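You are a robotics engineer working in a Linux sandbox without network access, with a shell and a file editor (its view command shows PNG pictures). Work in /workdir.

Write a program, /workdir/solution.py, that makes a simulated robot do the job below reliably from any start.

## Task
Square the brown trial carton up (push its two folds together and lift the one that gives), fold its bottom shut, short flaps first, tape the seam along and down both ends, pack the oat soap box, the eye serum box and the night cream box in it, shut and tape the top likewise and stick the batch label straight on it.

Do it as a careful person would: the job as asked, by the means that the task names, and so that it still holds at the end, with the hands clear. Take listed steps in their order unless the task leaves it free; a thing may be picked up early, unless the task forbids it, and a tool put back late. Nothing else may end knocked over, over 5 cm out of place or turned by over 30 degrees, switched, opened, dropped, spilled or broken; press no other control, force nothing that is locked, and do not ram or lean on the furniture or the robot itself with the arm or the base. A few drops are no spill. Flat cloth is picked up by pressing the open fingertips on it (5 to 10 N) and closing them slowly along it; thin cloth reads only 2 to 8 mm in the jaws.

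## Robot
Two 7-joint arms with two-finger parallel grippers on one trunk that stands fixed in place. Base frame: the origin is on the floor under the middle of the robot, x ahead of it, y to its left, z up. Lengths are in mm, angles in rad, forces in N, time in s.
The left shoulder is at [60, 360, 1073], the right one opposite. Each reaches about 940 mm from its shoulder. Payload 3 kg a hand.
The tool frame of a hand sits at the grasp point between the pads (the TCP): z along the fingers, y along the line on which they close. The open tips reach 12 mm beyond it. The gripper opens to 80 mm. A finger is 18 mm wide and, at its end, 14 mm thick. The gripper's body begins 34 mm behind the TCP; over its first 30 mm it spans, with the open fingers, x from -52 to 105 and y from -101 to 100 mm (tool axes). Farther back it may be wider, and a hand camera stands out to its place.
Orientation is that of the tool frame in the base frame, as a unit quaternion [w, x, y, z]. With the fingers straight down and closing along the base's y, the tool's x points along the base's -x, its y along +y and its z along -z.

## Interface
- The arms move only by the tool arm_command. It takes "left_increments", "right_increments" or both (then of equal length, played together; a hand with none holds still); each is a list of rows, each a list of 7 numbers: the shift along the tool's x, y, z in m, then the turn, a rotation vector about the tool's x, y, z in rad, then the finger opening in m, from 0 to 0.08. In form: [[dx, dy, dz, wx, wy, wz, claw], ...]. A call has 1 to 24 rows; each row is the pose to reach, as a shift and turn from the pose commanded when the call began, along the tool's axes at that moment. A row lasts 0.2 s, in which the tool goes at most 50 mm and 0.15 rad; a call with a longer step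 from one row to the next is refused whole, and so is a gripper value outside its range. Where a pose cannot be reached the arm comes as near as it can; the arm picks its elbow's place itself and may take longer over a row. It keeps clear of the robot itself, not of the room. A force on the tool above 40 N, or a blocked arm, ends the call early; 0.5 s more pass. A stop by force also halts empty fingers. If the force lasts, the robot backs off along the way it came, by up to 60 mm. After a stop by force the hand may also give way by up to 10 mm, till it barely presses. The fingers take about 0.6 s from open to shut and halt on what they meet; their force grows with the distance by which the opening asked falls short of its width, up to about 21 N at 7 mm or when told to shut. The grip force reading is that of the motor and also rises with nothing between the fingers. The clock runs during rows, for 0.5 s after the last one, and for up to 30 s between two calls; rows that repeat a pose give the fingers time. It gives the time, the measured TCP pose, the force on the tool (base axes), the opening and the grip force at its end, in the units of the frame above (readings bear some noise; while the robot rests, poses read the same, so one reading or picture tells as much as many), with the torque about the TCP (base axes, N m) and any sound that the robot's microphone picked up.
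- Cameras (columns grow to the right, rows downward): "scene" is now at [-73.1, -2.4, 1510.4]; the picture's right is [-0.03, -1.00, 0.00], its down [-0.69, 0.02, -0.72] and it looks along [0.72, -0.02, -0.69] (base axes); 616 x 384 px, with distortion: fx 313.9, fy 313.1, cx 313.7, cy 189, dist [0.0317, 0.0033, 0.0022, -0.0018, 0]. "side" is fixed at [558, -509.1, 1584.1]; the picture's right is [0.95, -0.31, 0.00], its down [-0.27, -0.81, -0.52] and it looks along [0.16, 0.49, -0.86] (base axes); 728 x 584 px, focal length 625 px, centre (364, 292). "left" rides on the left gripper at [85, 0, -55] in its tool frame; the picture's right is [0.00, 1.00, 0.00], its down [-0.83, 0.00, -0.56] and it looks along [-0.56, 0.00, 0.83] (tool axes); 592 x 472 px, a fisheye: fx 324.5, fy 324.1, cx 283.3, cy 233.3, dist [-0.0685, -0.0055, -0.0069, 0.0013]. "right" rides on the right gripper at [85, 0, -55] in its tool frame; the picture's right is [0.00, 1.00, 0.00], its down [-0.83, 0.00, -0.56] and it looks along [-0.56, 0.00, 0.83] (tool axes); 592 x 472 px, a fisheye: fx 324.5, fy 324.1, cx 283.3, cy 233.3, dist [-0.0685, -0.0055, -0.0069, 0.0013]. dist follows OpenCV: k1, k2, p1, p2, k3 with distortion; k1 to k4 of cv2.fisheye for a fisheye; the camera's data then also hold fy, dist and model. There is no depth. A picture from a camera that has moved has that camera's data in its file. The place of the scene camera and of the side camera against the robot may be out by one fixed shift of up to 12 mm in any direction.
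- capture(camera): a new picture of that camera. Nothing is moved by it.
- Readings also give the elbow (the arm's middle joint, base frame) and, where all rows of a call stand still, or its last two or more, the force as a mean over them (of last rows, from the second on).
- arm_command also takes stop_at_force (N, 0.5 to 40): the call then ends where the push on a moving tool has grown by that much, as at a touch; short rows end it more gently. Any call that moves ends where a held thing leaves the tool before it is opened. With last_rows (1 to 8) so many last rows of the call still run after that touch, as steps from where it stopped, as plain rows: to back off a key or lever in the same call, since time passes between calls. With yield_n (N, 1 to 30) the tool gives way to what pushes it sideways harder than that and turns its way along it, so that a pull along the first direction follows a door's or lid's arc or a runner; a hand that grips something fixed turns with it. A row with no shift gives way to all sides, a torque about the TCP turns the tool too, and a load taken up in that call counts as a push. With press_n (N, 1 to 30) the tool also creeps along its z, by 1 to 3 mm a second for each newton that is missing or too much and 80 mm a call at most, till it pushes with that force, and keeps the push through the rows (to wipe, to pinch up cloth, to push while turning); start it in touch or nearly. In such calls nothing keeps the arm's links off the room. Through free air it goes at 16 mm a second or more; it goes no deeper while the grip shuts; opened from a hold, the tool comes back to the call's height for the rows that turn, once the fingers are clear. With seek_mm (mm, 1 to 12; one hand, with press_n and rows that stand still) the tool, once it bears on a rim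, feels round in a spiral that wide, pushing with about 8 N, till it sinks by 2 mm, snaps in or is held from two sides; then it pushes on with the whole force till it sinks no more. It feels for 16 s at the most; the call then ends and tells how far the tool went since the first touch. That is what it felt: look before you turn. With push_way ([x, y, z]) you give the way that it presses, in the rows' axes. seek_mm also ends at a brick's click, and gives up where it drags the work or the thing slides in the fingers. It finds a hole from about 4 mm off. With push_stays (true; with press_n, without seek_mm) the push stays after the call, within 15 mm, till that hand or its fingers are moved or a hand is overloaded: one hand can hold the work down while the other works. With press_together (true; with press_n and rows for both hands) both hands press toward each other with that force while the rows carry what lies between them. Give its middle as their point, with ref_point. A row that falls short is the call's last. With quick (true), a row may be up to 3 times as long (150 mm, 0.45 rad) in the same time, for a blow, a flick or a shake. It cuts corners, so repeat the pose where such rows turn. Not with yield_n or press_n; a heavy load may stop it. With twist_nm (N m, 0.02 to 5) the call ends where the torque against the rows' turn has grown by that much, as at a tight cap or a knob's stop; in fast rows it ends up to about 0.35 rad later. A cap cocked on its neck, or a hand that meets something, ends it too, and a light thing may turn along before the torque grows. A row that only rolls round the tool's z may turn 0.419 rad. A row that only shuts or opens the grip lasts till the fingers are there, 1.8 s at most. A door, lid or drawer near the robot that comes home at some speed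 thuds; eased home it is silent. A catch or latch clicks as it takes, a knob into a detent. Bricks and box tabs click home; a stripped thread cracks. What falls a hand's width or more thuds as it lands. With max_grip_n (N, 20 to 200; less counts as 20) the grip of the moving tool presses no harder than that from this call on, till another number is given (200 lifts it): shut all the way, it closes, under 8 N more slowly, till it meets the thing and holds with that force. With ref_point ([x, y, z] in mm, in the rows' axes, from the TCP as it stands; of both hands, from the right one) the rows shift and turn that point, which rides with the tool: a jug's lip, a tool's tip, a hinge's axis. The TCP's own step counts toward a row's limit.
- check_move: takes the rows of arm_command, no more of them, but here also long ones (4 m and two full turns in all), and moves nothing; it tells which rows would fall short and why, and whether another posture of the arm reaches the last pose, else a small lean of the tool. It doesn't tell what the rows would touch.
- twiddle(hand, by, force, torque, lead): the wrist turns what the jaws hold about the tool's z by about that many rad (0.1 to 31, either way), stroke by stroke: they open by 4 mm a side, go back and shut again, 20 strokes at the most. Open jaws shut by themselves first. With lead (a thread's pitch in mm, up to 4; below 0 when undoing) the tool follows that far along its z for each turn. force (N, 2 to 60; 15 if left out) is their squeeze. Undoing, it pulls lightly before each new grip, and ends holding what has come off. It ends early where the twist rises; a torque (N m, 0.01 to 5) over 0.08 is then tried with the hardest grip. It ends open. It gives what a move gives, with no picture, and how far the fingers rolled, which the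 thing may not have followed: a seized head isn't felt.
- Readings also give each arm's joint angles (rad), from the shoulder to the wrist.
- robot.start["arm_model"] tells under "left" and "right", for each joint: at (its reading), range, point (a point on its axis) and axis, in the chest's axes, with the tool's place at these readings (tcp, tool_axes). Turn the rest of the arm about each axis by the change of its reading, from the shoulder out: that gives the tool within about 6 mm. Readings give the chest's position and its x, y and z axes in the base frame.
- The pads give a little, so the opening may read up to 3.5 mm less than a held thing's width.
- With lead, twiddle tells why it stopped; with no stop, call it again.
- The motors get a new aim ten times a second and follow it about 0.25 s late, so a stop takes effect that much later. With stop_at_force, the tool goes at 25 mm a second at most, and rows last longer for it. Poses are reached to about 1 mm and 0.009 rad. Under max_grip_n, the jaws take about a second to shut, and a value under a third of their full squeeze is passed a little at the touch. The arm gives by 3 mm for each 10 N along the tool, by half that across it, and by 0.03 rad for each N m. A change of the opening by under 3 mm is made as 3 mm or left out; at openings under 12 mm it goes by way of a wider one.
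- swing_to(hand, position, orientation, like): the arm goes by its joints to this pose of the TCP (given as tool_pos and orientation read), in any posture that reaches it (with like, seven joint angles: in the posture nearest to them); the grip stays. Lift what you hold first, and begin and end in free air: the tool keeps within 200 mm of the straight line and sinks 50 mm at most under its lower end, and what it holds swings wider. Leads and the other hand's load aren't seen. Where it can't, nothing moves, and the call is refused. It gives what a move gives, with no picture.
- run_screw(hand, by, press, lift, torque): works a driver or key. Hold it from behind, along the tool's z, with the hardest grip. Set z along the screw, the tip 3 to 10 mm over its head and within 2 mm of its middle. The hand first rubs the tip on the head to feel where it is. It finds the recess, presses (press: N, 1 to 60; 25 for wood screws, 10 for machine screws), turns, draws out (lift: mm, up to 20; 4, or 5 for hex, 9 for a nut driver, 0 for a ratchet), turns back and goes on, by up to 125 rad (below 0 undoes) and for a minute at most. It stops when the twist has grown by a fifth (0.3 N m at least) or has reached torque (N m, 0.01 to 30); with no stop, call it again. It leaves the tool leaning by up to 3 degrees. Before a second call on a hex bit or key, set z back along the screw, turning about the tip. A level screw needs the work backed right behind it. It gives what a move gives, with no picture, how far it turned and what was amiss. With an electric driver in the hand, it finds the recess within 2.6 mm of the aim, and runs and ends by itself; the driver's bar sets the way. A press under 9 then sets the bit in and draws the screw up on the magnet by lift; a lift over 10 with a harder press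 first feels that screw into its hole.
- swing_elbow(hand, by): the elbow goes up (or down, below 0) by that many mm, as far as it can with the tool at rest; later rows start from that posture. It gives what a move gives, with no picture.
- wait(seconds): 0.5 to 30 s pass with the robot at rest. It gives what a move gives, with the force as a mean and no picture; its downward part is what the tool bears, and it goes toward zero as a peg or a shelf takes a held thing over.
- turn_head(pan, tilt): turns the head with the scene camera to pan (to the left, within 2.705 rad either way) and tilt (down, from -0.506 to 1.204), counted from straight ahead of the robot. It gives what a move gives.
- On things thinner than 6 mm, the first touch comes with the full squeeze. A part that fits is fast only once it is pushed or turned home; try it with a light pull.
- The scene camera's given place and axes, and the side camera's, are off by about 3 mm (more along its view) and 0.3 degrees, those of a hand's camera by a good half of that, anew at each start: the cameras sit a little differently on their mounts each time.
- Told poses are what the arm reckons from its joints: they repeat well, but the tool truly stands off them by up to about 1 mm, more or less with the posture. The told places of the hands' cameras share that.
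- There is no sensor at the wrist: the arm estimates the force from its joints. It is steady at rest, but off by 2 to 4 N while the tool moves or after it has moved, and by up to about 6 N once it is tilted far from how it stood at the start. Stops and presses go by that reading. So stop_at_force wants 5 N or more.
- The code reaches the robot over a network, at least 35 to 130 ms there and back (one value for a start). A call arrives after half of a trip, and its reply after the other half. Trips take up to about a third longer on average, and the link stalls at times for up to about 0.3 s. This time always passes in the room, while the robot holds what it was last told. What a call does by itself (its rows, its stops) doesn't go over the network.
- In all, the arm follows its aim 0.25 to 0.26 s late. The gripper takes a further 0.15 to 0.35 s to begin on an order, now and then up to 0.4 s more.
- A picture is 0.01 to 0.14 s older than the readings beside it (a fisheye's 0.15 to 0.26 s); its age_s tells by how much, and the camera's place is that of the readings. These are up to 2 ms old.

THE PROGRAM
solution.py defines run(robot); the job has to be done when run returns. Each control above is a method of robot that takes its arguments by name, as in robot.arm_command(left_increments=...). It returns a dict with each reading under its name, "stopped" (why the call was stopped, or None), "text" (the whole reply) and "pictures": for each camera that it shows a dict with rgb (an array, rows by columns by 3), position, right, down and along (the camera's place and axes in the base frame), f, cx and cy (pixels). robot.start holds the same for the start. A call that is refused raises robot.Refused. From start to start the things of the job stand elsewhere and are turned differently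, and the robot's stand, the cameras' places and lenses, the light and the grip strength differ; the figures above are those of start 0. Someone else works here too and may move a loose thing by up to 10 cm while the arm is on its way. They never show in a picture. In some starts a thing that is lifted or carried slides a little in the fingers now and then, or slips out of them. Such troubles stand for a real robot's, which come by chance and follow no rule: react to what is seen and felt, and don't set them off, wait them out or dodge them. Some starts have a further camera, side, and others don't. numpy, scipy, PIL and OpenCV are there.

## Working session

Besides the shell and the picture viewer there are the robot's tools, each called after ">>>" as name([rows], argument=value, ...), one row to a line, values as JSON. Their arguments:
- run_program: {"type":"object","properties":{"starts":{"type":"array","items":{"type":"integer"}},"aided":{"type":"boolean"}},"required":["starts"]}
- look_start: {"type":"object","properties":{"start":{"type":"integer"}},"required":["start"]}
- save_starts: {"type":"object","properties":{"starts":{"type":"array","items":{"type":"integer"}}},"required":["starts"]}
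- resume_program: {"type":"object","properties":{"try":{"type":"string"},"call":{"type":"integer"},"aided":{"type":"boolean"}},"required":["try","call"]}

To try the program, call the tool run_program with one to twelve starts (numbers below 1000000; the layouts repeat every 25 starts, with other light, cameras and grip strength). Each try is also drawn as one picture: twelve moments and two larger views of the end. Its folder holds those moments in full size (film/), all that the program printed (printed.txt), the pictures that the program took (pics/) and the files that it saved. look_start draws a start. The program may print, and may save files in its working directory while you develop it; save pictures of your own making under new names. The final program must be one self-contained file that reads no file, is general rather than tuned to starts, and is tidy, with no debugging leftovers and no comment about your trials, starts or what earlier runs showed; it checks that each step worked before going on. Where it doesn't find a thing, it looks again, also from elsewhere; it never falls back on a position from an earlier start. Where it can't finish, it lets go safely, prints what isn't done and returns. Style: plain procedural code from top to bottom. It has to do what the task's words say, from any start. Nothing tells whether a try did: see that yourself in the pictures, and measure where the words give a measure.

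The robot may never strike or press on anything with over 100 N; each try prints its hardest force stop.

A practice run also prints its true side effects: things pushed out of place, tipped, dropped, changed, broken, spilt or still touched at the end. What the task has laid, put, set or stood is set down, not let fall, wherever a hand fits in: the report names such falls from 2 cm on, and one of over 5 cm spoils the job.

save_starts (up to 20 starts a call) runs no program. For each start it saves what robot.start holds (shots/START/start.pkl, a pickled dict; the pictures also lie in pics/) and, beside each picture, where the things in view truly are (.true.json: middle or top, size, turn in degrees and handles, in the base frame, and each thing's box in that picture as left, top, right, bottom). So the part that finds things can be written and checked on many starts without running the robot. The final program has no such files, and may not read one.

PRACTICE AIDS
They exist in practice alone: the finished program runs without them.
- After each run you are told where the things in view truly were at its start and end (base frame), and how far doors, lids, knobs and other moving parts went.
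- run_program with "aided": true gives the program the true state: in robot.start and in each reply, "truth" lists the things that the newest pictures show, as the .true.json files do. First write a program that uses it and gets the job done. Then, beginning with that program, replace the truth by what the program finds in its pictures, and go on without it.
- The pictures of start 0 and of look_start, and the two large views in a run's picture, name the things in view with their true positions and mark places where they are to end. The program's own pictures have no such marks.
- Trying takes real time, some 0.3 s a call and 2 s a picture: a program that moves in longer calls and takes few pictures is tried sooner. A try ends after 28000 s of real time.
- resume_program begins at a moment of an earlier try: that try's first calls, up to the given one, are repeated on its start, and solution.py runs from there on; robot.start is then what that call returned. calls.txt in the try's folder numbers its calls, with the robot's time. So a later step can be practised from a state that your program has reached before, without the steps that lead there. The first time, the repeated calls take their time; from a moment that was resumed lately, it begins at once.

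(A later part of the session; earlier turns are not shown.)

```bash
cd /workdir/src; cat d_erect.py
```

```text
# ---------------------------------------------------------------- squaring the carton

def find_flat(near=None):
    """Looks for the flat carton with the left hand: where it is expected, where the head sees it, elsewhere."""
    for near in [near, "head", *[vec(700, y, TABLE) for y in (250, 50)]]:
        if isinstance(near, str):
            rest("left")
            near = (locate_flat(snapshot("scene")) or [None])[0]
        flat = None if near is None else locate_flat(look_down("left", near + vec(-40, 60, 0), 1060))
        if flat:
            print("    flat", flat); said()  #DEV
            return flat
    raise RuntimeError("the flat carton was not found")


def on_flat(hand, middle, yaw, z):
    """The pose that has a hand's fingertips on its half of the flat carton."""
    out, way = (80, yaw) if hand == "left" else (130, yaw + 180)
    return level(middle + out * heading(way), z), facing(way)


def drag_flat(hands, middle, yaw, goal, goal_yaw):
    """Presses fingertips on the flat carton and draws it over the table. Tells whether they met it."""
    follow({hand: route(hand, on_flat(hand, middle, yaw, TABLE + 100), 900) for hand in hands}, claw=50)
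    follow({hand: [on_flat(hand, middle, yaw, TABLE + 45)] for hand in hands}, step=15)
    met = all(feel(hand, on_flat(hand, middle, yaw, TABLE + 15)[0]) for hand in hands)
    show("flat")  #DEV
    if met:
        low = {hand: S["aim"][hand][0][2] - 4 for hand in hands}
        follow({hand: [on_flat(hand, middle + (goal - middle) * t, yaw + (goal_yaw - yaw) * t, low[hand])
                       for t in np.linspace(0, 1, 6)] for hand in hands}, step=12, turn=0.05)
        show("dragged")  #DEV
    follow({hand: [(level(S["aim"][hand][0], TABLE + 100), S["aim"][hand][1])] for hand in hands}, step=20)
    if "right" in hands:
        rest("right")
    return met


def fetch_carton():
    """Drags the flat carton to where both hands reach its folds."""
    goal = vec(max(700, S["front"] + 134), max(S["edge"] + 338, -120), TABLE)
    middle, yaw = find_flat()
    for k in range(5):
        if abs(middle[0] - goal[0]) < 8 + k and abs(middle[1] - goal[1]) < 14 + k and abs(yaw - 90) < 4 + k:
            S["flat"] = middle, yaw
            return
        if in_reach("right", on_flat("right", middle + 15 * X, yaw, TABLE + 10)):
            hands, end = HANDS, (goal, 90.0)
        else:
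            hands, end = ["left"], (vec(goal[0], min(middle[1] - 50, 140), TABLE), yaw)
        middle, yaw = find_flat(end[0] if drag_flat(hands, middle, yaw, *end) else middle)
    raise RuntimeError("the flat carton could not be drawn into place")


def squeeze(way, inward, up, newtons, step):
    """Moves the right hand while it pushes along a way."""
    p, r = S["aim"]["right"]
    follow({"right": [(p + inward * way + up * UP, r)] * (1 if up else 8)}, step=step, press_n=newtons,
           push_way=[float(v) for v in r.T @ way])


def on_right_wall(angle):
    """The pose in which the right fingertips bear the right wall at an angle."""
    corner, yaw, _ = S["tube"]
    r, out = facing(yaw + 180, max(0.0, angle - 90) / 2), -heading(yaw)
    wall = out * cos(angle) + UP * sin(angle)
    return corner + LENGTH * out + WIDTH * wall - 14 * (UP if angle < 90 else wall) - r @ vec(-9, 0, TIP), r


def on_left_fold(angle):
    """The pose in which the left fingertips back the left fold and the hand leans clear of the rising wall."""
    corner, yaw, _ = S["tube"]
    tilt = np.clip(angle - 38, 0, 25)
    r, high = facing(yaw, tilt), 18 * sin(tilt) + 1.5
    return corner + high * (UP - heading(yaw) * cos(angle) / sin(angle)) - r @ vec(-9, 0, TIP), r


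def pop_open():
    """Pushes the two folds together and lifts the right one, which gives."""
    middle, yaw = S["flat"]
    way = heading(yaw)

    def apart():
        return (measured("left")[0] - measured("right")[0]) @ way
    outside = [(level(middle + (FLAT / 2 + 24) * heading(side), TABLE + 40), facing(side)) for side in (yaw, yaw + 180)]
    travel_both([(p + 60 * UP, r) for p, r in outside], 900, claw=44)
    both([outside], step=15)
    for hand, (p, _) in zip(HANDS, outside):
        need(feel(hand, level(p, TABLE + 5), 5) and measured(hand)[0][2] < TABLE + 17, "no room beside the carton")
    show("table")  #DEV
    (left, r), (right, s) = S["aim"]["left"], S["aim"]["right"]
    both([((left - 21 * way + 0.5 * UP, r), (right + 15 * way + 2.5 * UP, s))], step=4)
    show("in")  #DEV
    for newtons in (14, 28):
        squeeze(way, 0, 0, newtons, 2)
    show("pressed"); peek()  #DEV
    need(abs(apart() - FLAT - 18) < 12, "the folds are not between the hands")
    for stage in ((0, 26, 28, 2), (4, 26, 28, 2), (8, 21, 12, 3), (8, 21, 12, 3)):
        squeeze(way, *stage)
        show("lift"); peek()  #DEV
    need(apart() < FLAT - 4, "the carton did not open")
    S["tube"] = middle + ((measured("left")[0] - middle) @ way - 11) * way, yaw, 25.0
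    both([(on_left_fold(angle), on_right_wall(angle)) for angle in range(44, 67, 4)], step=8)
    pause(4)
    show("held"); peek()  #DEV
    follow({"right": [on_right_wall(angle) for angle in range(60, 15, -5)]}, step=12)
    show("let"); peek()  #DEV
    shift("right", -15 * way)
    shift("left", 25 * way + 10 * UP, step=10)
    print("    tube", S["tube"]); peek()  #DEV


def bend_square():
    """Holds the carton by its lowest flap and bends the walls past upright, so that they spring back square."""
    corner, yaw, angle = S["tube"]
    near, r = heading(yaw + 90), facing(yaw + 90, 56)
    hold = by_tip(corner + (WALL / 2 + FLAP - 14) * near - 110 * heading(yaw) + 22 * UP, r)[0]
    travel("left", (hold + 50 * near + 30 * UP, r), 920, claw=0)
    follow({"left": [(hold + 25 * near, r), (hold, r)]}, step=10)
    need(feel("left", hold - 22 * UP), "the lowest flap was not met")
    shift("left", -9 * UP, step=3)
    show("flap", "left"); peek()  #DEV
    follow({"right": [on_right_wall(a) for a in np.arange(angle - 5, 126, 5)]}, step=8)
    show("125"); peek()  #DEV
    idle = force("right")
    for most in range(128, 146, 2):
        follow({"right": [on_right_wall(most)]}, step=4)
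        show(f"{most}", "right")  #DEV
        if np.linalg.norm(force("right") - idle) > 7:
            break
    peek()  #DEV
    pause(10)
    follow({"right": [on_right_wall(a) for a in np.arange(most, 74, -5)]}, step=15)
    S["tube"] = corner, yaw, 90.0
    peek("let")  #DEV
    follow({"left": [(hold, r), (hold + 50 * near + 10 * UP, r)]}, step=10)
    shift("right", 80 * UP - 30 * heading(yaw))
    peek("free")  #DEV


def tube_shows():
    """Looks down on the opened carton and its right wall, and notes its place and the angle of its end walls."""
    corner, yaw, angle = S["tube"]
    middle = corner - (LENGTH + WIDTH * cos(angle)) / 2 * heading(yaw)
    rest("left")
    for eye in (level(middle - 200 * heading(yaw), 1300), level(middle - 240 * heading(yaw), 1340)):
        found, share = fit_carton(look_from("right", eye), lying_tube, (*middle[:2], yaw, angle))
        said()  #DEV
        if share > 0.95:
            middle, yaw, angle = vec(*found[:2], TABLE), *found[2:]
            S["tube"] = middle + (LENGTH + WIDTH * cos(angle) + 2) / 2 * heading(yaw), yaw, angle
            S["carton"] = middle, yaw
            return True
    return False


def square_carton():
    if not ("tube" in S and tube_shows() and S["tube"][2] > 15):
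        fetch_carton()
        pop_open()
    bend_square()
    need(tube_shows() and abs(S["tube"][2] - 90) < 10, "the carton does not stay square")


# ---------------------------------------------------------------- turning and placing the carton

def clasping(pinch, yaw, roll, half):
    """The poses in which the open fingertips of the two hands are on the end walls."""
    axis = heading(yaw)
    down = turned(axis, roll) @ -UP
    slant = 14 * min(1.0, 1.42 * cos(roll))
    return [by_tip(pinch + side * axis * (half + 9 * sin(slant)),
                   axes(down * sin(slant) - side * axis * cos(slant), -down)) for side in (1, -1)]


def span():
    """Half the distance between the fingertips of the two hands."""
    left, right = [p + TIP * r[:, 2] for p, r in map(measured, HANDS)]
    return np.linalg.norm(left - right) / 2


def tumble(middle, yaw, offset, roll, goal):
    """Takes the carton by its end walls and gives it a quarter turn, its top going away from the robot.

    middle and goal are the middle of its walls before and after; the hands take it at an offset from there.
    """
    pinch, end = middle + turned(UP, yaw - 90) @ offset, goal + turned(Y, 90) @ offset
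    travel_both(clasping(pinch + 50 * UP, yaw, roll, 150), 1060, claw=50)
    both([clasping(pinch, yaw, roll, 135)], step=15)
    both([clasping(pinch, yaw, roll, 109.5)], step=5)
    half = span() - 9 * abs(S["aim"]["left"][1][:, 2] @ turned(heading(yaw), roll) @ UP)
    show(f"clasp {half:.1f}")  #DEV
    need(111 < half < 116, "the carton is not between the hands")
    half -= 3.6
    both([clasping(pinch + 20 * UP, yaw, roll, half)], step=8)
    both([clasping(pinch + (end - pinch) * t + UP * (20 + 55 * sin(180 * t)), yaw + (90 - yaw) * t, roll + 90 * t, half)
          for t in np.linspace(0.1, 1, 10)], step=12, turn=0.08)
    show("turned"); peek()  #DEV
    both([clasping(end, 90, roll + 90, half)], step=5)
    show("down")  #DEV
    both([clasping(end, 90, roll + 90, 135)], step=8)
    both([clasping(end + 60 * UP, 90, roll + 90, 150), clasping(level(end, 1060), 90, 0, 200)])


def carton_shows(*shapes):
    """Looks down on the carton with the right hand and notes its place. Returns the shape that it has, or None.

    A shape is a function that gives the carton's corners, with the values that it takes after x, y and yaw.
    """
    middle, yaw = S["carton"]
    for eye in (level(middle, 1300), level(middle - 60 * Y, 1330)):
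        picture = look_from("right", eye)
        fits = [fit_carton(picture, lambda x, y, yaw: corners(x, y, yaw, *more), (*middle[:2], yaw))
                for corners, *more in shapes]
        said()  #DEV
        best = np.argmax([share - min(np.linalg.norm(found[:2] - middle[:2]), 30) / 1000 for found, share in fits])
        (x, y, found_yaw), share = fits[best]
        if share > 0.94:
            S["carton"] = vec(x, y, TABLE), found_yaw
            return shapes[best]
    return None


def find_carton(hinge, *bends):
    """Finds the standing carton. Returns which of these bends its upper flaps have."""
    shape = carton_shows(*[(standing_carton, hinge, *bend) for bend in bends])
    need(shape, "the carton does not stand as it should")
    return shape[2:]


def quarter_turn(before, after, height, offset, roll, goal):
    """Turns the carton from the shape before to the shape after.

    The hands set it down more exactly than the camera sees it, so the difference corrects later pictures.
    """
    for _ in range(3):
        try:
            tumble(level(S["carton"][0], height), S["carton"][1], offset, roll, goal)
            S["carton"] = level(goal, TABLE), 90.0
        except RuntimeError:
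            stand_back()
        rest("left")
        shape = carton_shows(before, after)
        need(shape, "the carton has fallen out of the hands")
        if shape == after:
            error = S["carton"][0] - level(goal, TABLE)
            if np.linalg.norm(error) < 7:
                S["camera error"] = S["camera error"] + error / 2 @ S["aim"]["right"][1]
                S["carton"] = S["carton"][0] - error / 2, S["carton"][1]
            return
    raise RuntimeError("the carton could not be turned")


def turn_bottom_up():
    goal = vec(705, S["carton"][0][1], BOTTOM_UP - 52)
    quarter_turn((lying_tube, 90), (standing_carton, BOTTOM_UP, *OPEN), TABLE + 78.5, vec(-20, 0, 40), -35, goal)


def turn_upright():
    place = open_place(360, 360)
    quarter_turn((standing_carton, BOTTOM_UP, *SHUT), (lying_carton,), BOTTOM_UP - 51.5, vec(-40, 0, 10), -35,
                 level(place, TABLE + 78.5))
    quarter_turn((lying_carton,), (standing_carton, UPRIGHT, *OPEN), TABLE + 78.5, vec(-25, 0, 40), -65,
                 level(place, UPRIGHT - 51.5))


def work_place():
    return vec(np.clip(S["front"] + 100, 655, 697), 55, TABLE)


def open_place(least=380, most=520):
    """Where the carton has room for a hand at each end, between the parked boxes and the label feeder."""
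    return vec(705, S["edge"] + np.clip(-S["edge"], least + 15, most + 15), TABLE)


def slide_by_flap(goal, yaw, turn, out, top):
    """Takes the carton by an upright flap, out from its middle at an angle to the seam, and slides it."""
    def on_flap(middle, way, z):
        return level(middle + heading(way + turn) * out, z), facing(way + turn + 90)
    middle, way = S["carton"]
    travel("right", on_flap(middle, way, top + 30), top + 80, claw=44)
    need(not feel("right", on_flap(middle, way, top - 7)[0]), "the flap was not where it seemed")
    move("right", claw=0)
    show("flap", "right")  #DEV
    need(gap("right") > 0.7, "the flap was missed")
    follow({"right": [on_flap(middle + (goal - middle) * t, way + (yaw - way) * t, top - 6.5)
                      for t in np.linspace(0.1, 1, 10)]}, step=10, turn=0.06)
    move("right", claw=44)
    shift("right", 50 * UP, step=20)


def facing_tips(turn, out, z, carton=None):
    """Poses with the two hands' fingertips opposite each other, out from the carton's middle.

    With turn 0 they are on the line of the seam, with turn 90 across it. The wrists lean apart where the hands
    are close, and together where the far one would be out of reach.
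    """
    middle, yaw = carton or S["carton"]
    tilt = np.interp(out, (46, 58, 87, 132, 152), (12, 10, 3, -4, -12))
    return [by_tip(level(middle + heading(way) * out, z), facing(way, tilt)) for way in (yaw + turn, yaw + turn + 180)]


def slide_by_ends(goal, yaw, top):
    """Takes the carton by its end walls, between the fingers of both hands, and slides it."""
    middle, way = S["carton"]
    rest(*HANDS, posture=ELBOW_OUT)
    travel_both(facing_tips(0, END + 24, top + 40), top + 100, claw=70)
    both([facing_tips(0, END + 24, top - 26)], step=12)
    both([facing_tips(0, END + 7, top - 26)], step=5)
    show("vice")  #DEV
    both([facing_tips(0, END + 7, top - 26, (middle + (goal - middle) * t, way + (yaw - way) * t))
          for t in np.linspace(0.1, 1, 10)], step=10, turn=0.06)
    both([facing_tips(0, END + 24, z, (goal, yaw)) for z in (top - 26, top + 70)], step=15)
    rest(*HANDS)


def stands_at(goal, yaw):
    return np.linalg.norm(S["carton"][0] - goal) < 15 and abs(S["carton"][1] - yaw) < 5


def place_carton(hinge, goal, yaw, *bends):
    """Finds the standing carton and slides it to a place and azimuth. Returns which of these bends its flaps have."""
    for _ in range(5):
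        bend = find_carton(hinge, *bends)
        if stands_at(goal, yaw):
            return bend
        if bend == OPEN:
            slide_by_flap(goal, yaw, 90, WIDTH / 2, hinge + FLAP)
        elif bend == SPREAD:
            slide_by_flap(goal, yaw, 180, LENGTH / 2, hinge + FLAP - 4)
        else:
            slide_by_ends(goal, yaw, hinge + 1)
        S["carton"] = goal, yaw
    raise RuntimeError("the carton does not slide into place")


def place_for_work(hinge, *bends):
    return place_carton(hinge, work_place(), SLANT, *bends)


def place_in_the_open(hinge):
    place_carton(hinge, open_place(), 90.0, SHUT)


# ---------------------------------------------------------------- the flaps

def spread_long_flaps(hinge):
    rest(*HANDS, posture=ELBOW_OUT)
    travel_both(facing_tips(90, 100, hinge + 110), hinge + 140, claw=0)
    both([facing_tips(90, 58, hinge + 100), facing_tips(90, 58, hinge + 55)], step=15)
    both([facing_tips(90, 66 + 55 * sin(bend), hinge + 2 + 55 * cos(bend)) for bend in range(0, 81, 10)], step=10)
    pause(2)
    both([facing_tips(90, 110, hinge + 110)])
    rest(*HANDS)


def open_out(hinge):
    """Slides the open carton to where both hands reach all its flaps, and spreads the long ones out of the way."""
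    for _ in range(3):
        if place_for_work(hinge, OPEN, SPREAD) == SPREAD:
            return
        spread_long_flaps(hinge)
    raise RuntimeError("the long flaps do not stay spread")


def fold_short_flaps(hinge):
    """Bends the short flaps far into the carton, so that they spring back level."""
    low = hinge - 4
    travel_both(facing_tips(0, 132, hinge + 100), hinge + 140, claw=0)
    both([facing_tips(0, 130, low + 50)], step=15)
    both([facing_tips(0, 121 - 50 * sin(bend), low + 2 + 50 * cos(bend)) for bend in range(0, 91, 10)], step=10)
    both([facing_tips(0, out, low - deep) for out, deep in ((64, 15), (68, 32), (89, 32))], step=8)
    pause(4)
    show("deep"); peek()  #DEV
    held_up = [measured(hand)[0][2] - S["aim"][hand][0][2] for hand in HANDS]
    both([facing_tips(0, 64, low - 25), facing_tips(0, 64, low + 40), facing_tips(0, 70, hinge + 100)], step=15)
    need(1 < min(held_up) and max(held_up) < 8, "a short flap did not go down under the fingers")


def fold_long_flaps(hinge):
    both([facing_tips(45, 130, hinge + 100), facing_tips(90, 150, hinge + 90)])
    both([facing_tips(90, 152, hinge + 32)], step=15)
    both([facing_tips(90, 100, hinge + 45), facing_tips(90, 58, hinge + 42)], step=10)
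    both([facing_tips(90, 48, hinge + 25), facing_tips(90, 46, hinge + 1)], step=8)
    pause(3)
    show("long"); peek()  #DEV
    both([facing_tips(90, 50, hinge + 70), facing_tips(90, 100, hinge + 130)])


def fold_flaps(hinge):
    for _ in range(3):
        if place_for_work(hinge, SPREAD, FOLDED) == FOLDED:
            S["flaps"] = FOLDED
            return
        rest(*HANDS, posture=ELBOW_OUT)
        fold_short_flaps(hinge)
        fold_long_flaps(hinge)
        rest(*HANDS)
    raise RuntimeError("the flaps do not stay folded")
```

```bash
cd /workdir/src; cat f_pack.py g_label.py z_run.py overlay.py mk.py off.py arms.py
```

```text
# ---------------------------------------------------------------- packing

def stowing(name):
    """A grasp with which the hand can follow a box down into the carton, or None."""
    p, yaw, size = S["boxes"][name]
    _, out, reach, tilt, _ = STOWED[name]
    for way in sorted(wrap(yaw + np.arange(0, 360, 90 if size[0] == size[1] else 180)), key=abs):
        pose = p + UP * (size[2] + 1) - heading(way) * (out - reach), facing(way, tilt)
        if can_take("right", pose) and can_take("right", drawn_back(pose, 110)) and clearance(name, pose) > 2:
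            return (pose,)
    return None


def stow(name):
    """Carries the box in the right hand into the carton and sets it down."""
    side, _, reach, tilt, floor = STOWED[name]
    size = S["boxes"][name][2]
    p, r = on_carton(0, side * reach, floor + size[2] + 1), facing(S["carton"][1] + side * 90, tilt)
    travel("right", (level(p, 975), r), 975, step=30)
    if not feel("right", p + 30 * UP, 10):
        feel("right", p)
    show("set", "right")  #DEV
    need(measured("right")[0][2] < p[2] + 14, f"the {name} does not go down into the carton")
    move("right", claw=size[1] + 16)
    S["held"]["right"] = None
    move("right", level(p, 975), step=20)


def shows_inside(name):
    middle, yaw = S["carton"]
    view = chart(snapshot("right"), level(middle, TABLE + 40), heading(yaw), heading(yaw + 90), (104, 70), 1.5)
    print("    inside", name, [int(part.sum() * 2.25) for part in patches(view, tinted(view, BOXES[name][0]), 0, 60)])  #DEV
    return bool(patches(view, tinted(view, BOXES[name][0]), 0, 450))


def pack(name):
    for _ in range(6):
        place_for_work(UPRIGHT, SPREAD)
        if shows_inside(name):
            del S["boxes"][name]
            return
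        if take_box(name, stowing):
            stow(name)
        else:
            find_box(name)
            if stowing(name) is None:
                park_box(name)
    raise RuntimeError(f"the {name} could not be packed")


# ---------------------------------------------------------------- the label

def pointing(p, way, pitch):
    """The pose that has the pads one above the other, sloping down by pitch toward an azimuth.

    The fingers come in slantwise from the left, since the wrist cannot bend straight ahead.
    """
    return p, axes(heading(way) * cos(pitch) - UP * sin(pitch), heading(way - 90)) @ turned(Y, 28)


def at_feeder(back, up):
    """A pose of the left hand, given from the free end of the label on the feeder."""
    p, yaw = S["label"]
    return pointing(p - (53 + back) * heading(yaw) + up * UP, yaw, 35)


def take_label():
    """Pinches the label's free end and peels it off the feeder."""
    S["label"] = locate_label(look_from("left", level(find_label()[0], 1050))) or S["label"]
    rest("left")
    travel("left", at_feeder(40, 60), 930, claw=24, turn=0.1)
    follow({"left": [at_feeder(25, 10)]}, step=15)
    follow({"left": [at_feeder(10, 6), at_feeder(0, 1)]}, step=4)
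    move("left", *at_feeder(0, 11), claw=0)
    S["held"]["left"] = "label"
    show("shut", "left")  #DEV
    follow({"left": [at_feeder(2, 16), at_feeder(6, 24), at_feeder(11, 48), at_feeder(16, 78)]}, step=4)
    follow({"left": [at_feeder(16, 150)]}, step=12)


def put_label_back():
    travel("left", at_feeder(-60, 130), 975, step=25, turn=0.08)
    follow({"left": [at_feeder(-60, 100), at_feeder(-25, 75), at_feeder(0, 26)]}, step=8)
    move("left", claw=24)
    S["held"]["left"] = None
    follow({"left": [at_feeder(40, 40), at_feeder(40, 130)]}, step=8)


def label_in_hand():
    """By what angle the label hangs askew in the left hand and how far aside it is held; None if it does not show."""
    p, yaw = S["aim"]["left"][0], S["carton"][1]
    down = -heading(yaw) * cos(55) - UP * sin(55)
    picture = look_from("right", p + 60 * down + 260 * np.cross(heading(yaw + 90), down), yaw + 180, 21)
    print(true("batch label"), p)  #DEV
    view = chart(picture, p + 58 * down, heading(yaw + 90), down, (70, 34), 1.0)
    rows = [(24 + k, (cells[0] + cells[-1]) / 2 - 70) for k, cells in enumerate(map(np.flatnonzero, tinted(view, "white")))
            if len(cells) and 68 < cells[-1] - cells[0] < 86]
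    if len(rows) < 40:
        return None
    slope, aside = np.polyfit(*zip(*rows), 1)
    print("    label in hand", len(rows), np.degrees(np.arctan(slope)), aside)  #DEV
    return np.degrees(np.arctan(slope)), aside


def dab(along, across, top, tilt=0.0):
    """Presses the right fingertips on the top of the carton."""
    p, r = by_tip(on_carton(along, across, top + 9 * sin(tilt)), facing(S["carton"][1] + 180, tilt))
    move("right", p + 12 * UP, r, step=20)
    need(feel("right", p - 8 * UP, 7), "the top of the carton was not met")


def lay_label(top):
    """Rolls the label down on the near long flap, from its hanging end on, and holds it there while letting go."""
    def at(lift, up=0.0, askew=0.0, aside=0.0):
        p, r = pointing(on_carton(-29 + 76 * cos(lift), LABEL_OUT - aside, top + 25 + 76 * sin(lift) + up), S["carton"][1] + 180, 45)
        return p, r @ turned(Y, -askew)
    if not S["held"]["left"]:
        take_label()
    find_carton(top - 1.5, SHUT)
    rest("right")
    travel("left", at(53, 30), 975, step=25, turn=0.08)
    pause(1.5)
    hanging = label_in_hand()
    if hanging is None:
        S["held"]["left"] = None
    need(hanging, "the label is not in the hand")
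    follow({"left": [at(53, 30, *hanging), at(53, 0, *hanging)]}, step=6)
    follow({"left": [at(lift, 0, *hanging) for lift in range(52, -1, -4)]}, step=4)
    show("laid", "left")  #DEV
    travel("right", by_tip(on_carton(-75, LABEL_OUT, top + 40), facing(S["carton"][1] + 180, 25)), 930, claw=36)
    dab(-38, LABEL_OUT, top, 25)
    shift("right", -7 * UP, step=4)
    move("left", claw=12)
    S["held"]["left"] = None
    follow({"left": [drawn_back(S["aim"]["left"], 35)]}, step=3)
    follow({"left": [drawn_back(S["aim"]["left"], 100)]})
    show("away"); peek("away", "scene"); print(true("batch label"))  #DEV
    shift("right", 60 * UP, step=20)
    rest("left")


def label_on_carton(top):
    """The label's place along and across the seam, and the angle between its length and the seam."""
    find_carton(top - 1.5, SHUT)
    middle, yaw = S["carton"]
    found = label_in(chart(snapshot("right"), level(middle, top), X, Y, (95, 130), 1.0), yaw + 180)
    need(found, "the label does not lie flat on the carton")
    return *((found[0] - middle) @ turned(UP, yaw))[:2], wrap(found[1] - yaw, 180)


def press_label(top):
    """Presses the label down from end to end."""
    place_in_the_open(top - 1.5)
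    along, across, _ = label_on_carton(top)
    travel("right", by_tip(on_carton(along - 46, across, top + 30), facing(S["carton"][1] + 180)), 930, claw=30)
    for more in range(-46, 47, 23):
        dab(along + more, across, top)
        shift("right", 12 * UP)
    along, across, askew = label_on_carton(top)
    print("    label", along, across, askew)  #DEV
    need(abs(askew) < 5 and abs(across) < 44 and abs(along) < 50, "the label does not lie straight on the carton")


# ---------------------------------------------------------------- the job

def begin(robot):
    S.update(robot=robot, last=robot.start, chest=vec(*robot.start["chest position"]), sounds=[], boxes={}, clear=940.0)
    S.update({"camera error": np.zeros(3), "held": dict.fromkeys(HANDS)})
    S["aim"] = {hand: measured(hand) for hand in HANDS}
    S["claw"] = dict.fromkeys(HANDS, 80.0)


def stand_back():
    """Lets go of the carton, puts back the gun or a box that a hand carries and takes the hands out of the way."""
    if S["held"]["left"] == "gun" and gap("left") < 15:
        S["held"]["left"] = None
    if S["held"]["right"] and not holds_box(S["held"]["right"][0]):
        S["held"]["right"] = None
    for hand in HANDS:
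        p, r = S["aim"][hand]
        if not S["held"][hand]:
            attempt({hand: [(p, r)]}, claw=max(S["claw"][hand], 16))
        p = p - 25 * r[:, 2] * (r[2, 2] > -0.5 and not S["held"][hand])
        attempt({hand: [(p, r), (level(p, max(p[2] + 70, 1010)), r)]}, step=15)
    if S["held"]["left"] == "gun":
        lay_gun_down()
    if S["held"]["right"]:
        name, (p, r) = S["held"]["right"]
        travel("right", (p + 40 * UP, r), 975, step=25)
        feel("right", p)
        release_box(name)
    rest(*HANDS)


def persist(step, *values):
    """Does a step; where it fails, the hands stand back and it is begun again, three times in all."""
    for tries_left in (2, 1, 0):
        try:
            return step(*values)
        except (RuntimeError, S["robot"].Refused) as trouble:
            print("    TROUBLE", step.__name__, trouble, D["n"]); peek("trouble")  #DEV
            if STRICT: raise KeyError  #DEV
            if not tries_left:
                raise
            stand_back()


def give_up():
    """Lets go of everything and takes the hands clear, as far as that can be done."""
    try:
        stand_back()
        if S["held"]["left"] == "label":
            put_label_back()
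            rest("left")
    except (RuntimeError, S["robot"].Refused) as trouble:
        print(f"The hands could not be taken clear: {trouble}.")


def run(robot):
    begin(robot)
    steps = [("find the table", survey),
             ("set the boxes aside", park_boxes),
             ("square the carton", square_carton),
             ("turn it bottom up", turn_bottom_up),
             ("open out its bottom", open_out, BOTTOM_UP),
             ("fold the bottom shut", fold_flaps, BOTTOM_UP),
             ("tape the bottom", tape_shut, BOTTOM_UP),
             ("slide the carton clear", place_in_the_open, BOTTOM_UP),
             ("turn it upright", turn_upright),
             ("open out its top", open_out, UPRIGHT),
             *[(f"pack the {name}", pack, name) for name in STOWED],
             ("fold the top shut", fold_flaps, UPRIGHT),
             ("tape the top", tape_shut, UPRIGHT),
             ("slide the carton clear", place_in_the_open, UPRIGHT),
             ("lay the label on", lay_label, UPRIGHT + 1.5),
             ("press the label down", press_label, UPRIGHT + 1.5),
             ("put the tape gun back", return_gun),
             ("take the hands clear", rest, *HANDS)]
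    for done, (_, step, *values) in enumerate(steps):
        if not FIRST <= done < LAST: continue  #DEV
        mark(f"s{done}"); print(f"STEP {done} {_} @{D['n']} t={S['last']['time_s']:.0f}")  #DEV
        try:
            persist(step, *values)
        except (RuntimeError, robot.Refused) as trouble:
            print(f"Stopped: {trouble}. Not done: {', '.join(what for what, *_ in steps[done:])}.")
            return give_up()
    print("The carton is packed, taped and labelled.")


# ================= DEV OVERLAY =================
import pickle, base64, copy, zlib, traceback, time as _time, sys as _sys
np.set_printoptions(precision=1, suppress=True, linewidth=200)
D = {"n": 0, "marks": [], "T": {}, "depth": 0}
class Proxy:
    def __init__(self, robot): self._r = robot; self.start = robot.start; self.Refused = robot.Refused
    def __getattr__(self, name):
        f = getattr(self._r, name)
        def call(**k):
            r = f(**k)
            D["n"] += 1
            if name == "capture":
                T = r.get("truth") or []
                if isinstance(T, dict): T = T["things"]
                D["new"] = {t["name"].replace("brown trial carton", "").strip() or "C": t for t in T}
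                D["T"].update(D["new"])
                D.setdefault("truths", []).append((D["n"], k["camera"], D["new"]))
            else:
                open("joints.txt", "a").write(f"{D['n']} {name} " + " | ".join(f"{np.array(r[h + '_tool_pos'])} {np.round(np.degrees(r[h + '_joint angles'])).astype(int)} {np.round(r[h + '_elbow']).astype(int)}" for h in HANDS) + "\n")
                for l in r["text"].split("\n"):
                    if l.startswith("heard") and "rip" not in l: print("   **", D["n"], l[:100])
                if r.get("stopped") and "changed by as much" not in r["stopped"]: print("   !!", D["n"], r["stopped"][:150])
                if "out of reach" in r["text"]: print("   !!", D["n"], [l[:200] for l in r["text"].split("\n") if "out of reach" in l])
            return r
        return call
def mark(name):
    D["marks"].append((name, D["n"], zlib.compress(pickle.dumps({k: v for k, v in S.items() if k not in ("robot", "last")}))))
def traced(name):
    f = globals()[name]
    def g(*a, **k):
        mark(name); print("  " * D["depth"] + f"> {name} @{D['n']} t={S['last']['time_s']:.0f}")
        D["depth"] += 1
        try: return f(*a, **k)
        finally: D["depth"] -= 1
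    globals()[name] = g
def show(tag="", hands=HANDS):
    for h in ([hands] if isinstance(hands, str) else hands):
        p, R = measured(h)
        print(f"    [{tag}] @{D['n']} {h[0]} {p} e{p - S['aim'][h][0]} F{force(h)} g{gap(h)}")
def roller():
    m, yaw = S["carton"]; A = turned(UP, yaw)
    f = lambda pose: (pose[0] + pose[1] @ turned(Y, S.get('droop', 0)) @ ROLLER - level(m, 0)) @ A
    p, R = measured('left'); rot = Rotation.from_matrix(S['aim']['left'][1].T @ R).as_rotvec()[2] / 0.03
    print(f"    roller @{D['n']} {f(measured('left'))} e {f(measured('left')) - f(S['aim']['left'])} F {(force('left') @ A)[[0, 2]]} M {vec(*S['last']['left_moment']) @ R[:, 2]:.2f} T {rot:.2f} g{gap('left')} R {(force('right') @ A)[[0, 2]]} {''.join(s[0] for s in S['sounds'])}")
def gun_in_hand():
    S["robot"].capture(camera="scene")
    t = D["new"].get("blue tape gun"); p, R = measured("left")
    print("        gun in hand", t and (vec(*t["centre"]) - p) @ R, t and [(vec(*h) - p) @ R for h in t.get("handles", [])])
def peek(tag="", *cams):
    if not PEEK: return
    for cam in cams or (("side",) if D.get("side") else ("scene",)):
        if cam != "side" or D.get("side"): S["robot"].capture(camera=cam)
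    said(tag)
def said(tag=""):
    d = D.get("new", {})
    short = lambda n: "".join(w[0] for w in n.split()[:2])
    text = " ".join(f"{short(n)}={t['now']:.0f}" for n, t in sorted(d.items()) if "now" in t)
    for a, b in (("left wall", "right wall"),):
        if a in d and b in d:
            p, q = np.array(d[a]["centre"]), np.array(d[b]["centre"]); text += f" | mid {(p + q) / 2} az {azimuth(p - q):.1f}"
    text += "".join(f" | {n} {t.get('centre', t.get('top'))} y{t['yaw']:.0f} t{t.get('tilt')}" for n, t in d.items() if n in ("C", "inside"))
    if d: print(f"    T {tag} @{D['n']}", text)
def true(name):
    t = D.get("new", {}).get(name)
    return t and (t.get("centre"), t.get("yaw"), t.get("tilt"))
for _n in TRACE: 
    if _n in globals(): traced(_n)
_run = run
STRICT = False; DROP = False; FIRST, LAST = 0, 99
def go_on(first, last=99):
    global FIRST, LAST, begin
    FIRST, LAST = first, last
    keep, begin = begin, lambda robot: None
    try: _run(S["robot"])
    finally: begin = keep
def run(robot):
    t0 = _time.time()
    out = _sys.stdout; _sys.stdout = open("log.txt", "w", buffering=1)
    robot = Proxy(robot)
    D["side"] = "side" in robot.start.get("pictures", {})
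    try:
        if SAVED:
            D["n"], D["side"], blob = pickle.loads(base64.b64decode(SAVED))
            S.update(pickle.loads(zlib.decompress(blob))); S.update(robot=robot, last=robot.start)
            if "left_tool_pos" not in S["last"]: pause(0.5)
        elif CODE: begin(robot)
        if CODE: exec(CODE, globals())
        else: _run(robot)
    except Exception:
        print("DEV EXC", D["n"], "".join(traceback.format_exc().splitlines(True)[-7:]))
    finally:
        mark("end")
        pickle.dump((D["side"], D["marks"], D.get("truths")), open("state.pkl", "wb"))
        print(f"END @{D['n']} t={S['last'].get('time_s')} real={_time.time() - t0:.0f}")
        _sys.stdout.close(); _sys.stdout = out
        print("".join(l[:200] for l in open("log.txt").readlines()[-2:]))
#!/usr/bin/env python3
"""mk.py final | mk.py dev [CODE] [RUN MARK[#k]] ; env PEEK=0 turns dev pictures off"""
import sys, glob, pickle, base64, re, os, py_compile
parts = sorted(glob.glob('/workdir/src/[a-z]_*.py'))
text = "".join(open(p).read() for p in parts)
if sys.argv[1] == 'final':
    text = "".join(l for l in text.splitlines(True) if not l.rstrip().endswith('#DEV'))
else:
    code = sys.argv[2] if len(sys.argv) > 2 else ""
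    saved = None
    if len(sys.argv) > 3:
        folder = glob.glob(f'/workdir/runs/{sys.argv[3]}*')[0]
        side, marks, _ = pickle.load(open(glob.glob(folder + '/**/state.pkl', recursive=True)[0], 'rb'))
        name, _, k = sys.argv[4].partition('#')
        m = [m for m in marks if m[0] == name][int(k or 0)]
        saved = base64.b64encode(pickle.dumps((m[1], side, m[2]))).decode()
        print("resume", os.path.basename(folder), "call", m[1])
    trace = open('/workdir/src/trace.txt').read().split()
    text += f"\nSAVED = {saved!r}\nCODE = {code!r}\nTRACE = {trace!r}\nPEEK = {os.environ.get('PEEK', '1') == '1'}\n" + open('/workdir/src/overlay.py').read()
open('/workdir/solution.py', 'w').write(text)
py_compile.compile('/workdir/solution.py', doraise=True)
import json,glob,pickle,sys,time
for f in sorted(glob.glob('/workdir/src/[a-z]_*.py')): exec(''.join(l for l in open(f) if not l.rstrip().endswith('#DEV')))
sys.path.insert(0,'/workdir/dev')
from PIL import Image, ImageDraw
from sheet import sheet
from tools_truth import truth
np.set_printoptions(precision=1, suppress=True, linewidth=200)
S['chest']=vec(0,0,1073)
def load(path):
    path=path.replace('.png','')
    p=json.load(open(path+'.json'))
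    for k in ('position','right','down','along','dist'):
        if k in p: p[k]=np.array(p[k],float)
    p['rgb']=np.array(Image.open(path+'.png').convert('RGB'))
    return with_grey(p)
def pics(run,cam=''):
    return [x for x in sorted(glob.glob(f'/workdir/runs/{run}*/pics/*{cam}.png'),key=lambda x:int(x.split('/')[-1].split('_')[0])) if '/000_' not in x]
def drawn(picture,view,masks=(),k=1):
    rgb=colours_at(picture,view['points'])[0].copy(); rgb[~view['seen']]//=2
    rgb=cv2.resize(rgb,None,fx=k,fy=k)
    for m,c in zip(masks,((0,255,0),(255,0,255),(0,255,255))):
        cv2.drawContours(rgb,cv2.findContours((cv2.resize(m.astype(np.float32),None,fx=k,fy=k)>0.5).astype(np.uint8),cv2.RETR_LIST,cv2.CHAIN_APPROX_NONE)[0],-1,c,1)
    return Image.fromarray(rgb)
def tile(ims,cols,out='/tmp/a.png'):
    w,h=max(i.width for i in ims),max(i.height for i in ims)
    im=Image.new('RGB',(w*cols,h*((len(ims)+cols-1)//cols)))
    for i,a in enumerate(ims): im.paste(a,(w*(i%cols),h*(i//cols)))
    im.save(out)
def shots(run,cam):
    """(picture, truth) of a run's own captures with one camera, for runs from scratch"""
    T=[(n,d) for n,c,d in pickle.load(open(glob.glob(f'/workdir/runs/{run}*/state.pkl')[0],'rb'))[2] if c==cam]
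    P=pics(run,cam); assert len(P)==len(T),(len(P),len(T))
    for f,(n,d) in zip(P,T): yield n,load(f),d
exec(open('/workdir/src/off.py').read())
exec(open('/workdir/dev/kin.py').read())
S['model']=pickle.load(open('/workdir/shots/0/start.pkl','rb'))['arm_model']
def spheres(hand,q):
    p,r,pts,ways=forward(hand,q)
    W=pts[5]; f=unit(W-pts[3]); inward=ways[5]*(-1 if hand=='left' else 1); z=r[:,2]; F=p-207*z
    return [('plate',W+85*inward,50),('fore',W-120*f+75*inward,42),('fore2',W-250*f,60),('W',W,55),('F',F,55),('top',F-45*z,48),('fl',F+75*z,46),('elbow',pts[3],75)]
def arm_gap(ql,qr):
    return min((round(np.linalg.norm(a[1]-b[1])-a[2]-b[2]),a[0],b[0]) for a in spheres('left',ql) for b in spheres('right',qr))
def track(hand,q,poses):
    """follows poses with least joint motion; returns the joint path or the index that fails"""
    out=[]; at=forward(hand,q)[:2]
    for k,goal in enumerate(poses):
        n=int(max(1,np.linalg.norm(goal[0]-at[0])/25,Rotation.from_matrix(at[1].T@goal[1]).magnitude()/0.1))
        for i in range(n):
            q2=inverse(hand,*blend(at,goal,(i+1)/n),q)
            if q2 is None: return out+[None]
            q=q2
        at=goal; out.append(q)
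    return out
def swivel(hand,q,deg):
    p,r,pts,ways=forward(hand,q)
    def ang(q):
        pts=forward(hand,q)[2]; ax=unit(pts[5]-pts[0]); e=pts[3]-pts[0]; e-=ax*(e@ax); up=unit(UP-ax*ax[2]); out=np.cross(up,ax)*(1 if hand=='left' else -1)
        return np.degrees(np.arctan2(e@out,e@up))
    if deg is None: return ang(q)
    q=np.array(q,float)
    for _ in range(400):
        if abs(ang(q)-deg)<0.7: break
        h,_,pts,ways=forward(hand,q); J=np.vstack([np.cross(ways,h-pts).T/300,ways.T]); n=np.linalg.svd(J)[2][-1]*0.02
        c=[inverse(hand,p,r,q+s*n) for s in (1,-1)]; c=[x for x in c if x is not None]
        if not c: break
        q=min(c,key=lambda x:abs(ang(x)-deg))
    return q
deg=lambda q: None if q is None else np.round(np.degrees(q)).astype(int)
REST={h:(vec(520,430 if h=='left' else -430,1080),facing(180)) for h in HANDS}
def rest_q(hand,sw): return swivel(hand,inverse(hand,*REST[hand],np.radians([-8,-14,0,133,0,61,-9])),sw)
def go(hand,q,pose,height):
    S['aim']={hand:forward(hand,q)[:2]}
    return track(hand,q,route(hand,pose,height))[-1]

from scipy.spatial import cKDTree
GUN=np.vstack([lattice(-23,106,-11,11,-34,0),lattice(-190,-20,-35,20,8,13),lattice(-200,-176,-45,-20,-45,10)]+[vec(-84+55*cos(a),25.5+55*sin(a),z)[None] for a in range(0,360,15) for z in (-41,-15,8)])
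def clouds(hand,q,opening,gun=False):
    p,r=forward(hand,q)[:2]; pts=hand_points((p,r),opening)
    return np.vstack([pts,p+GUN@r.T]) if gun else pts
def full_gap(ql,qr,ol=22,orr=80,gun=True):
    a,b=clouds('left',ql,ol,gun),clouds('right',qr,orr)
    d=cKDTree(a).query(b)[0].min()
    e=min((np.linalg.norm(a-c,axis=1).min()-r,n) for n,c,r in spheres('right',qr)); f=min((np.linalg.norm(b-c,axis=1).min()-r,n) for n,c,r in spheres('left',ql))
    return round(d),(round(e[0]),e[1]),(round(f[0]),f[1]),arm_gap(ql,qr)
HOME={h:inverse(h,*REST[h],ELBOW_OUT) for h in HANDS}
```

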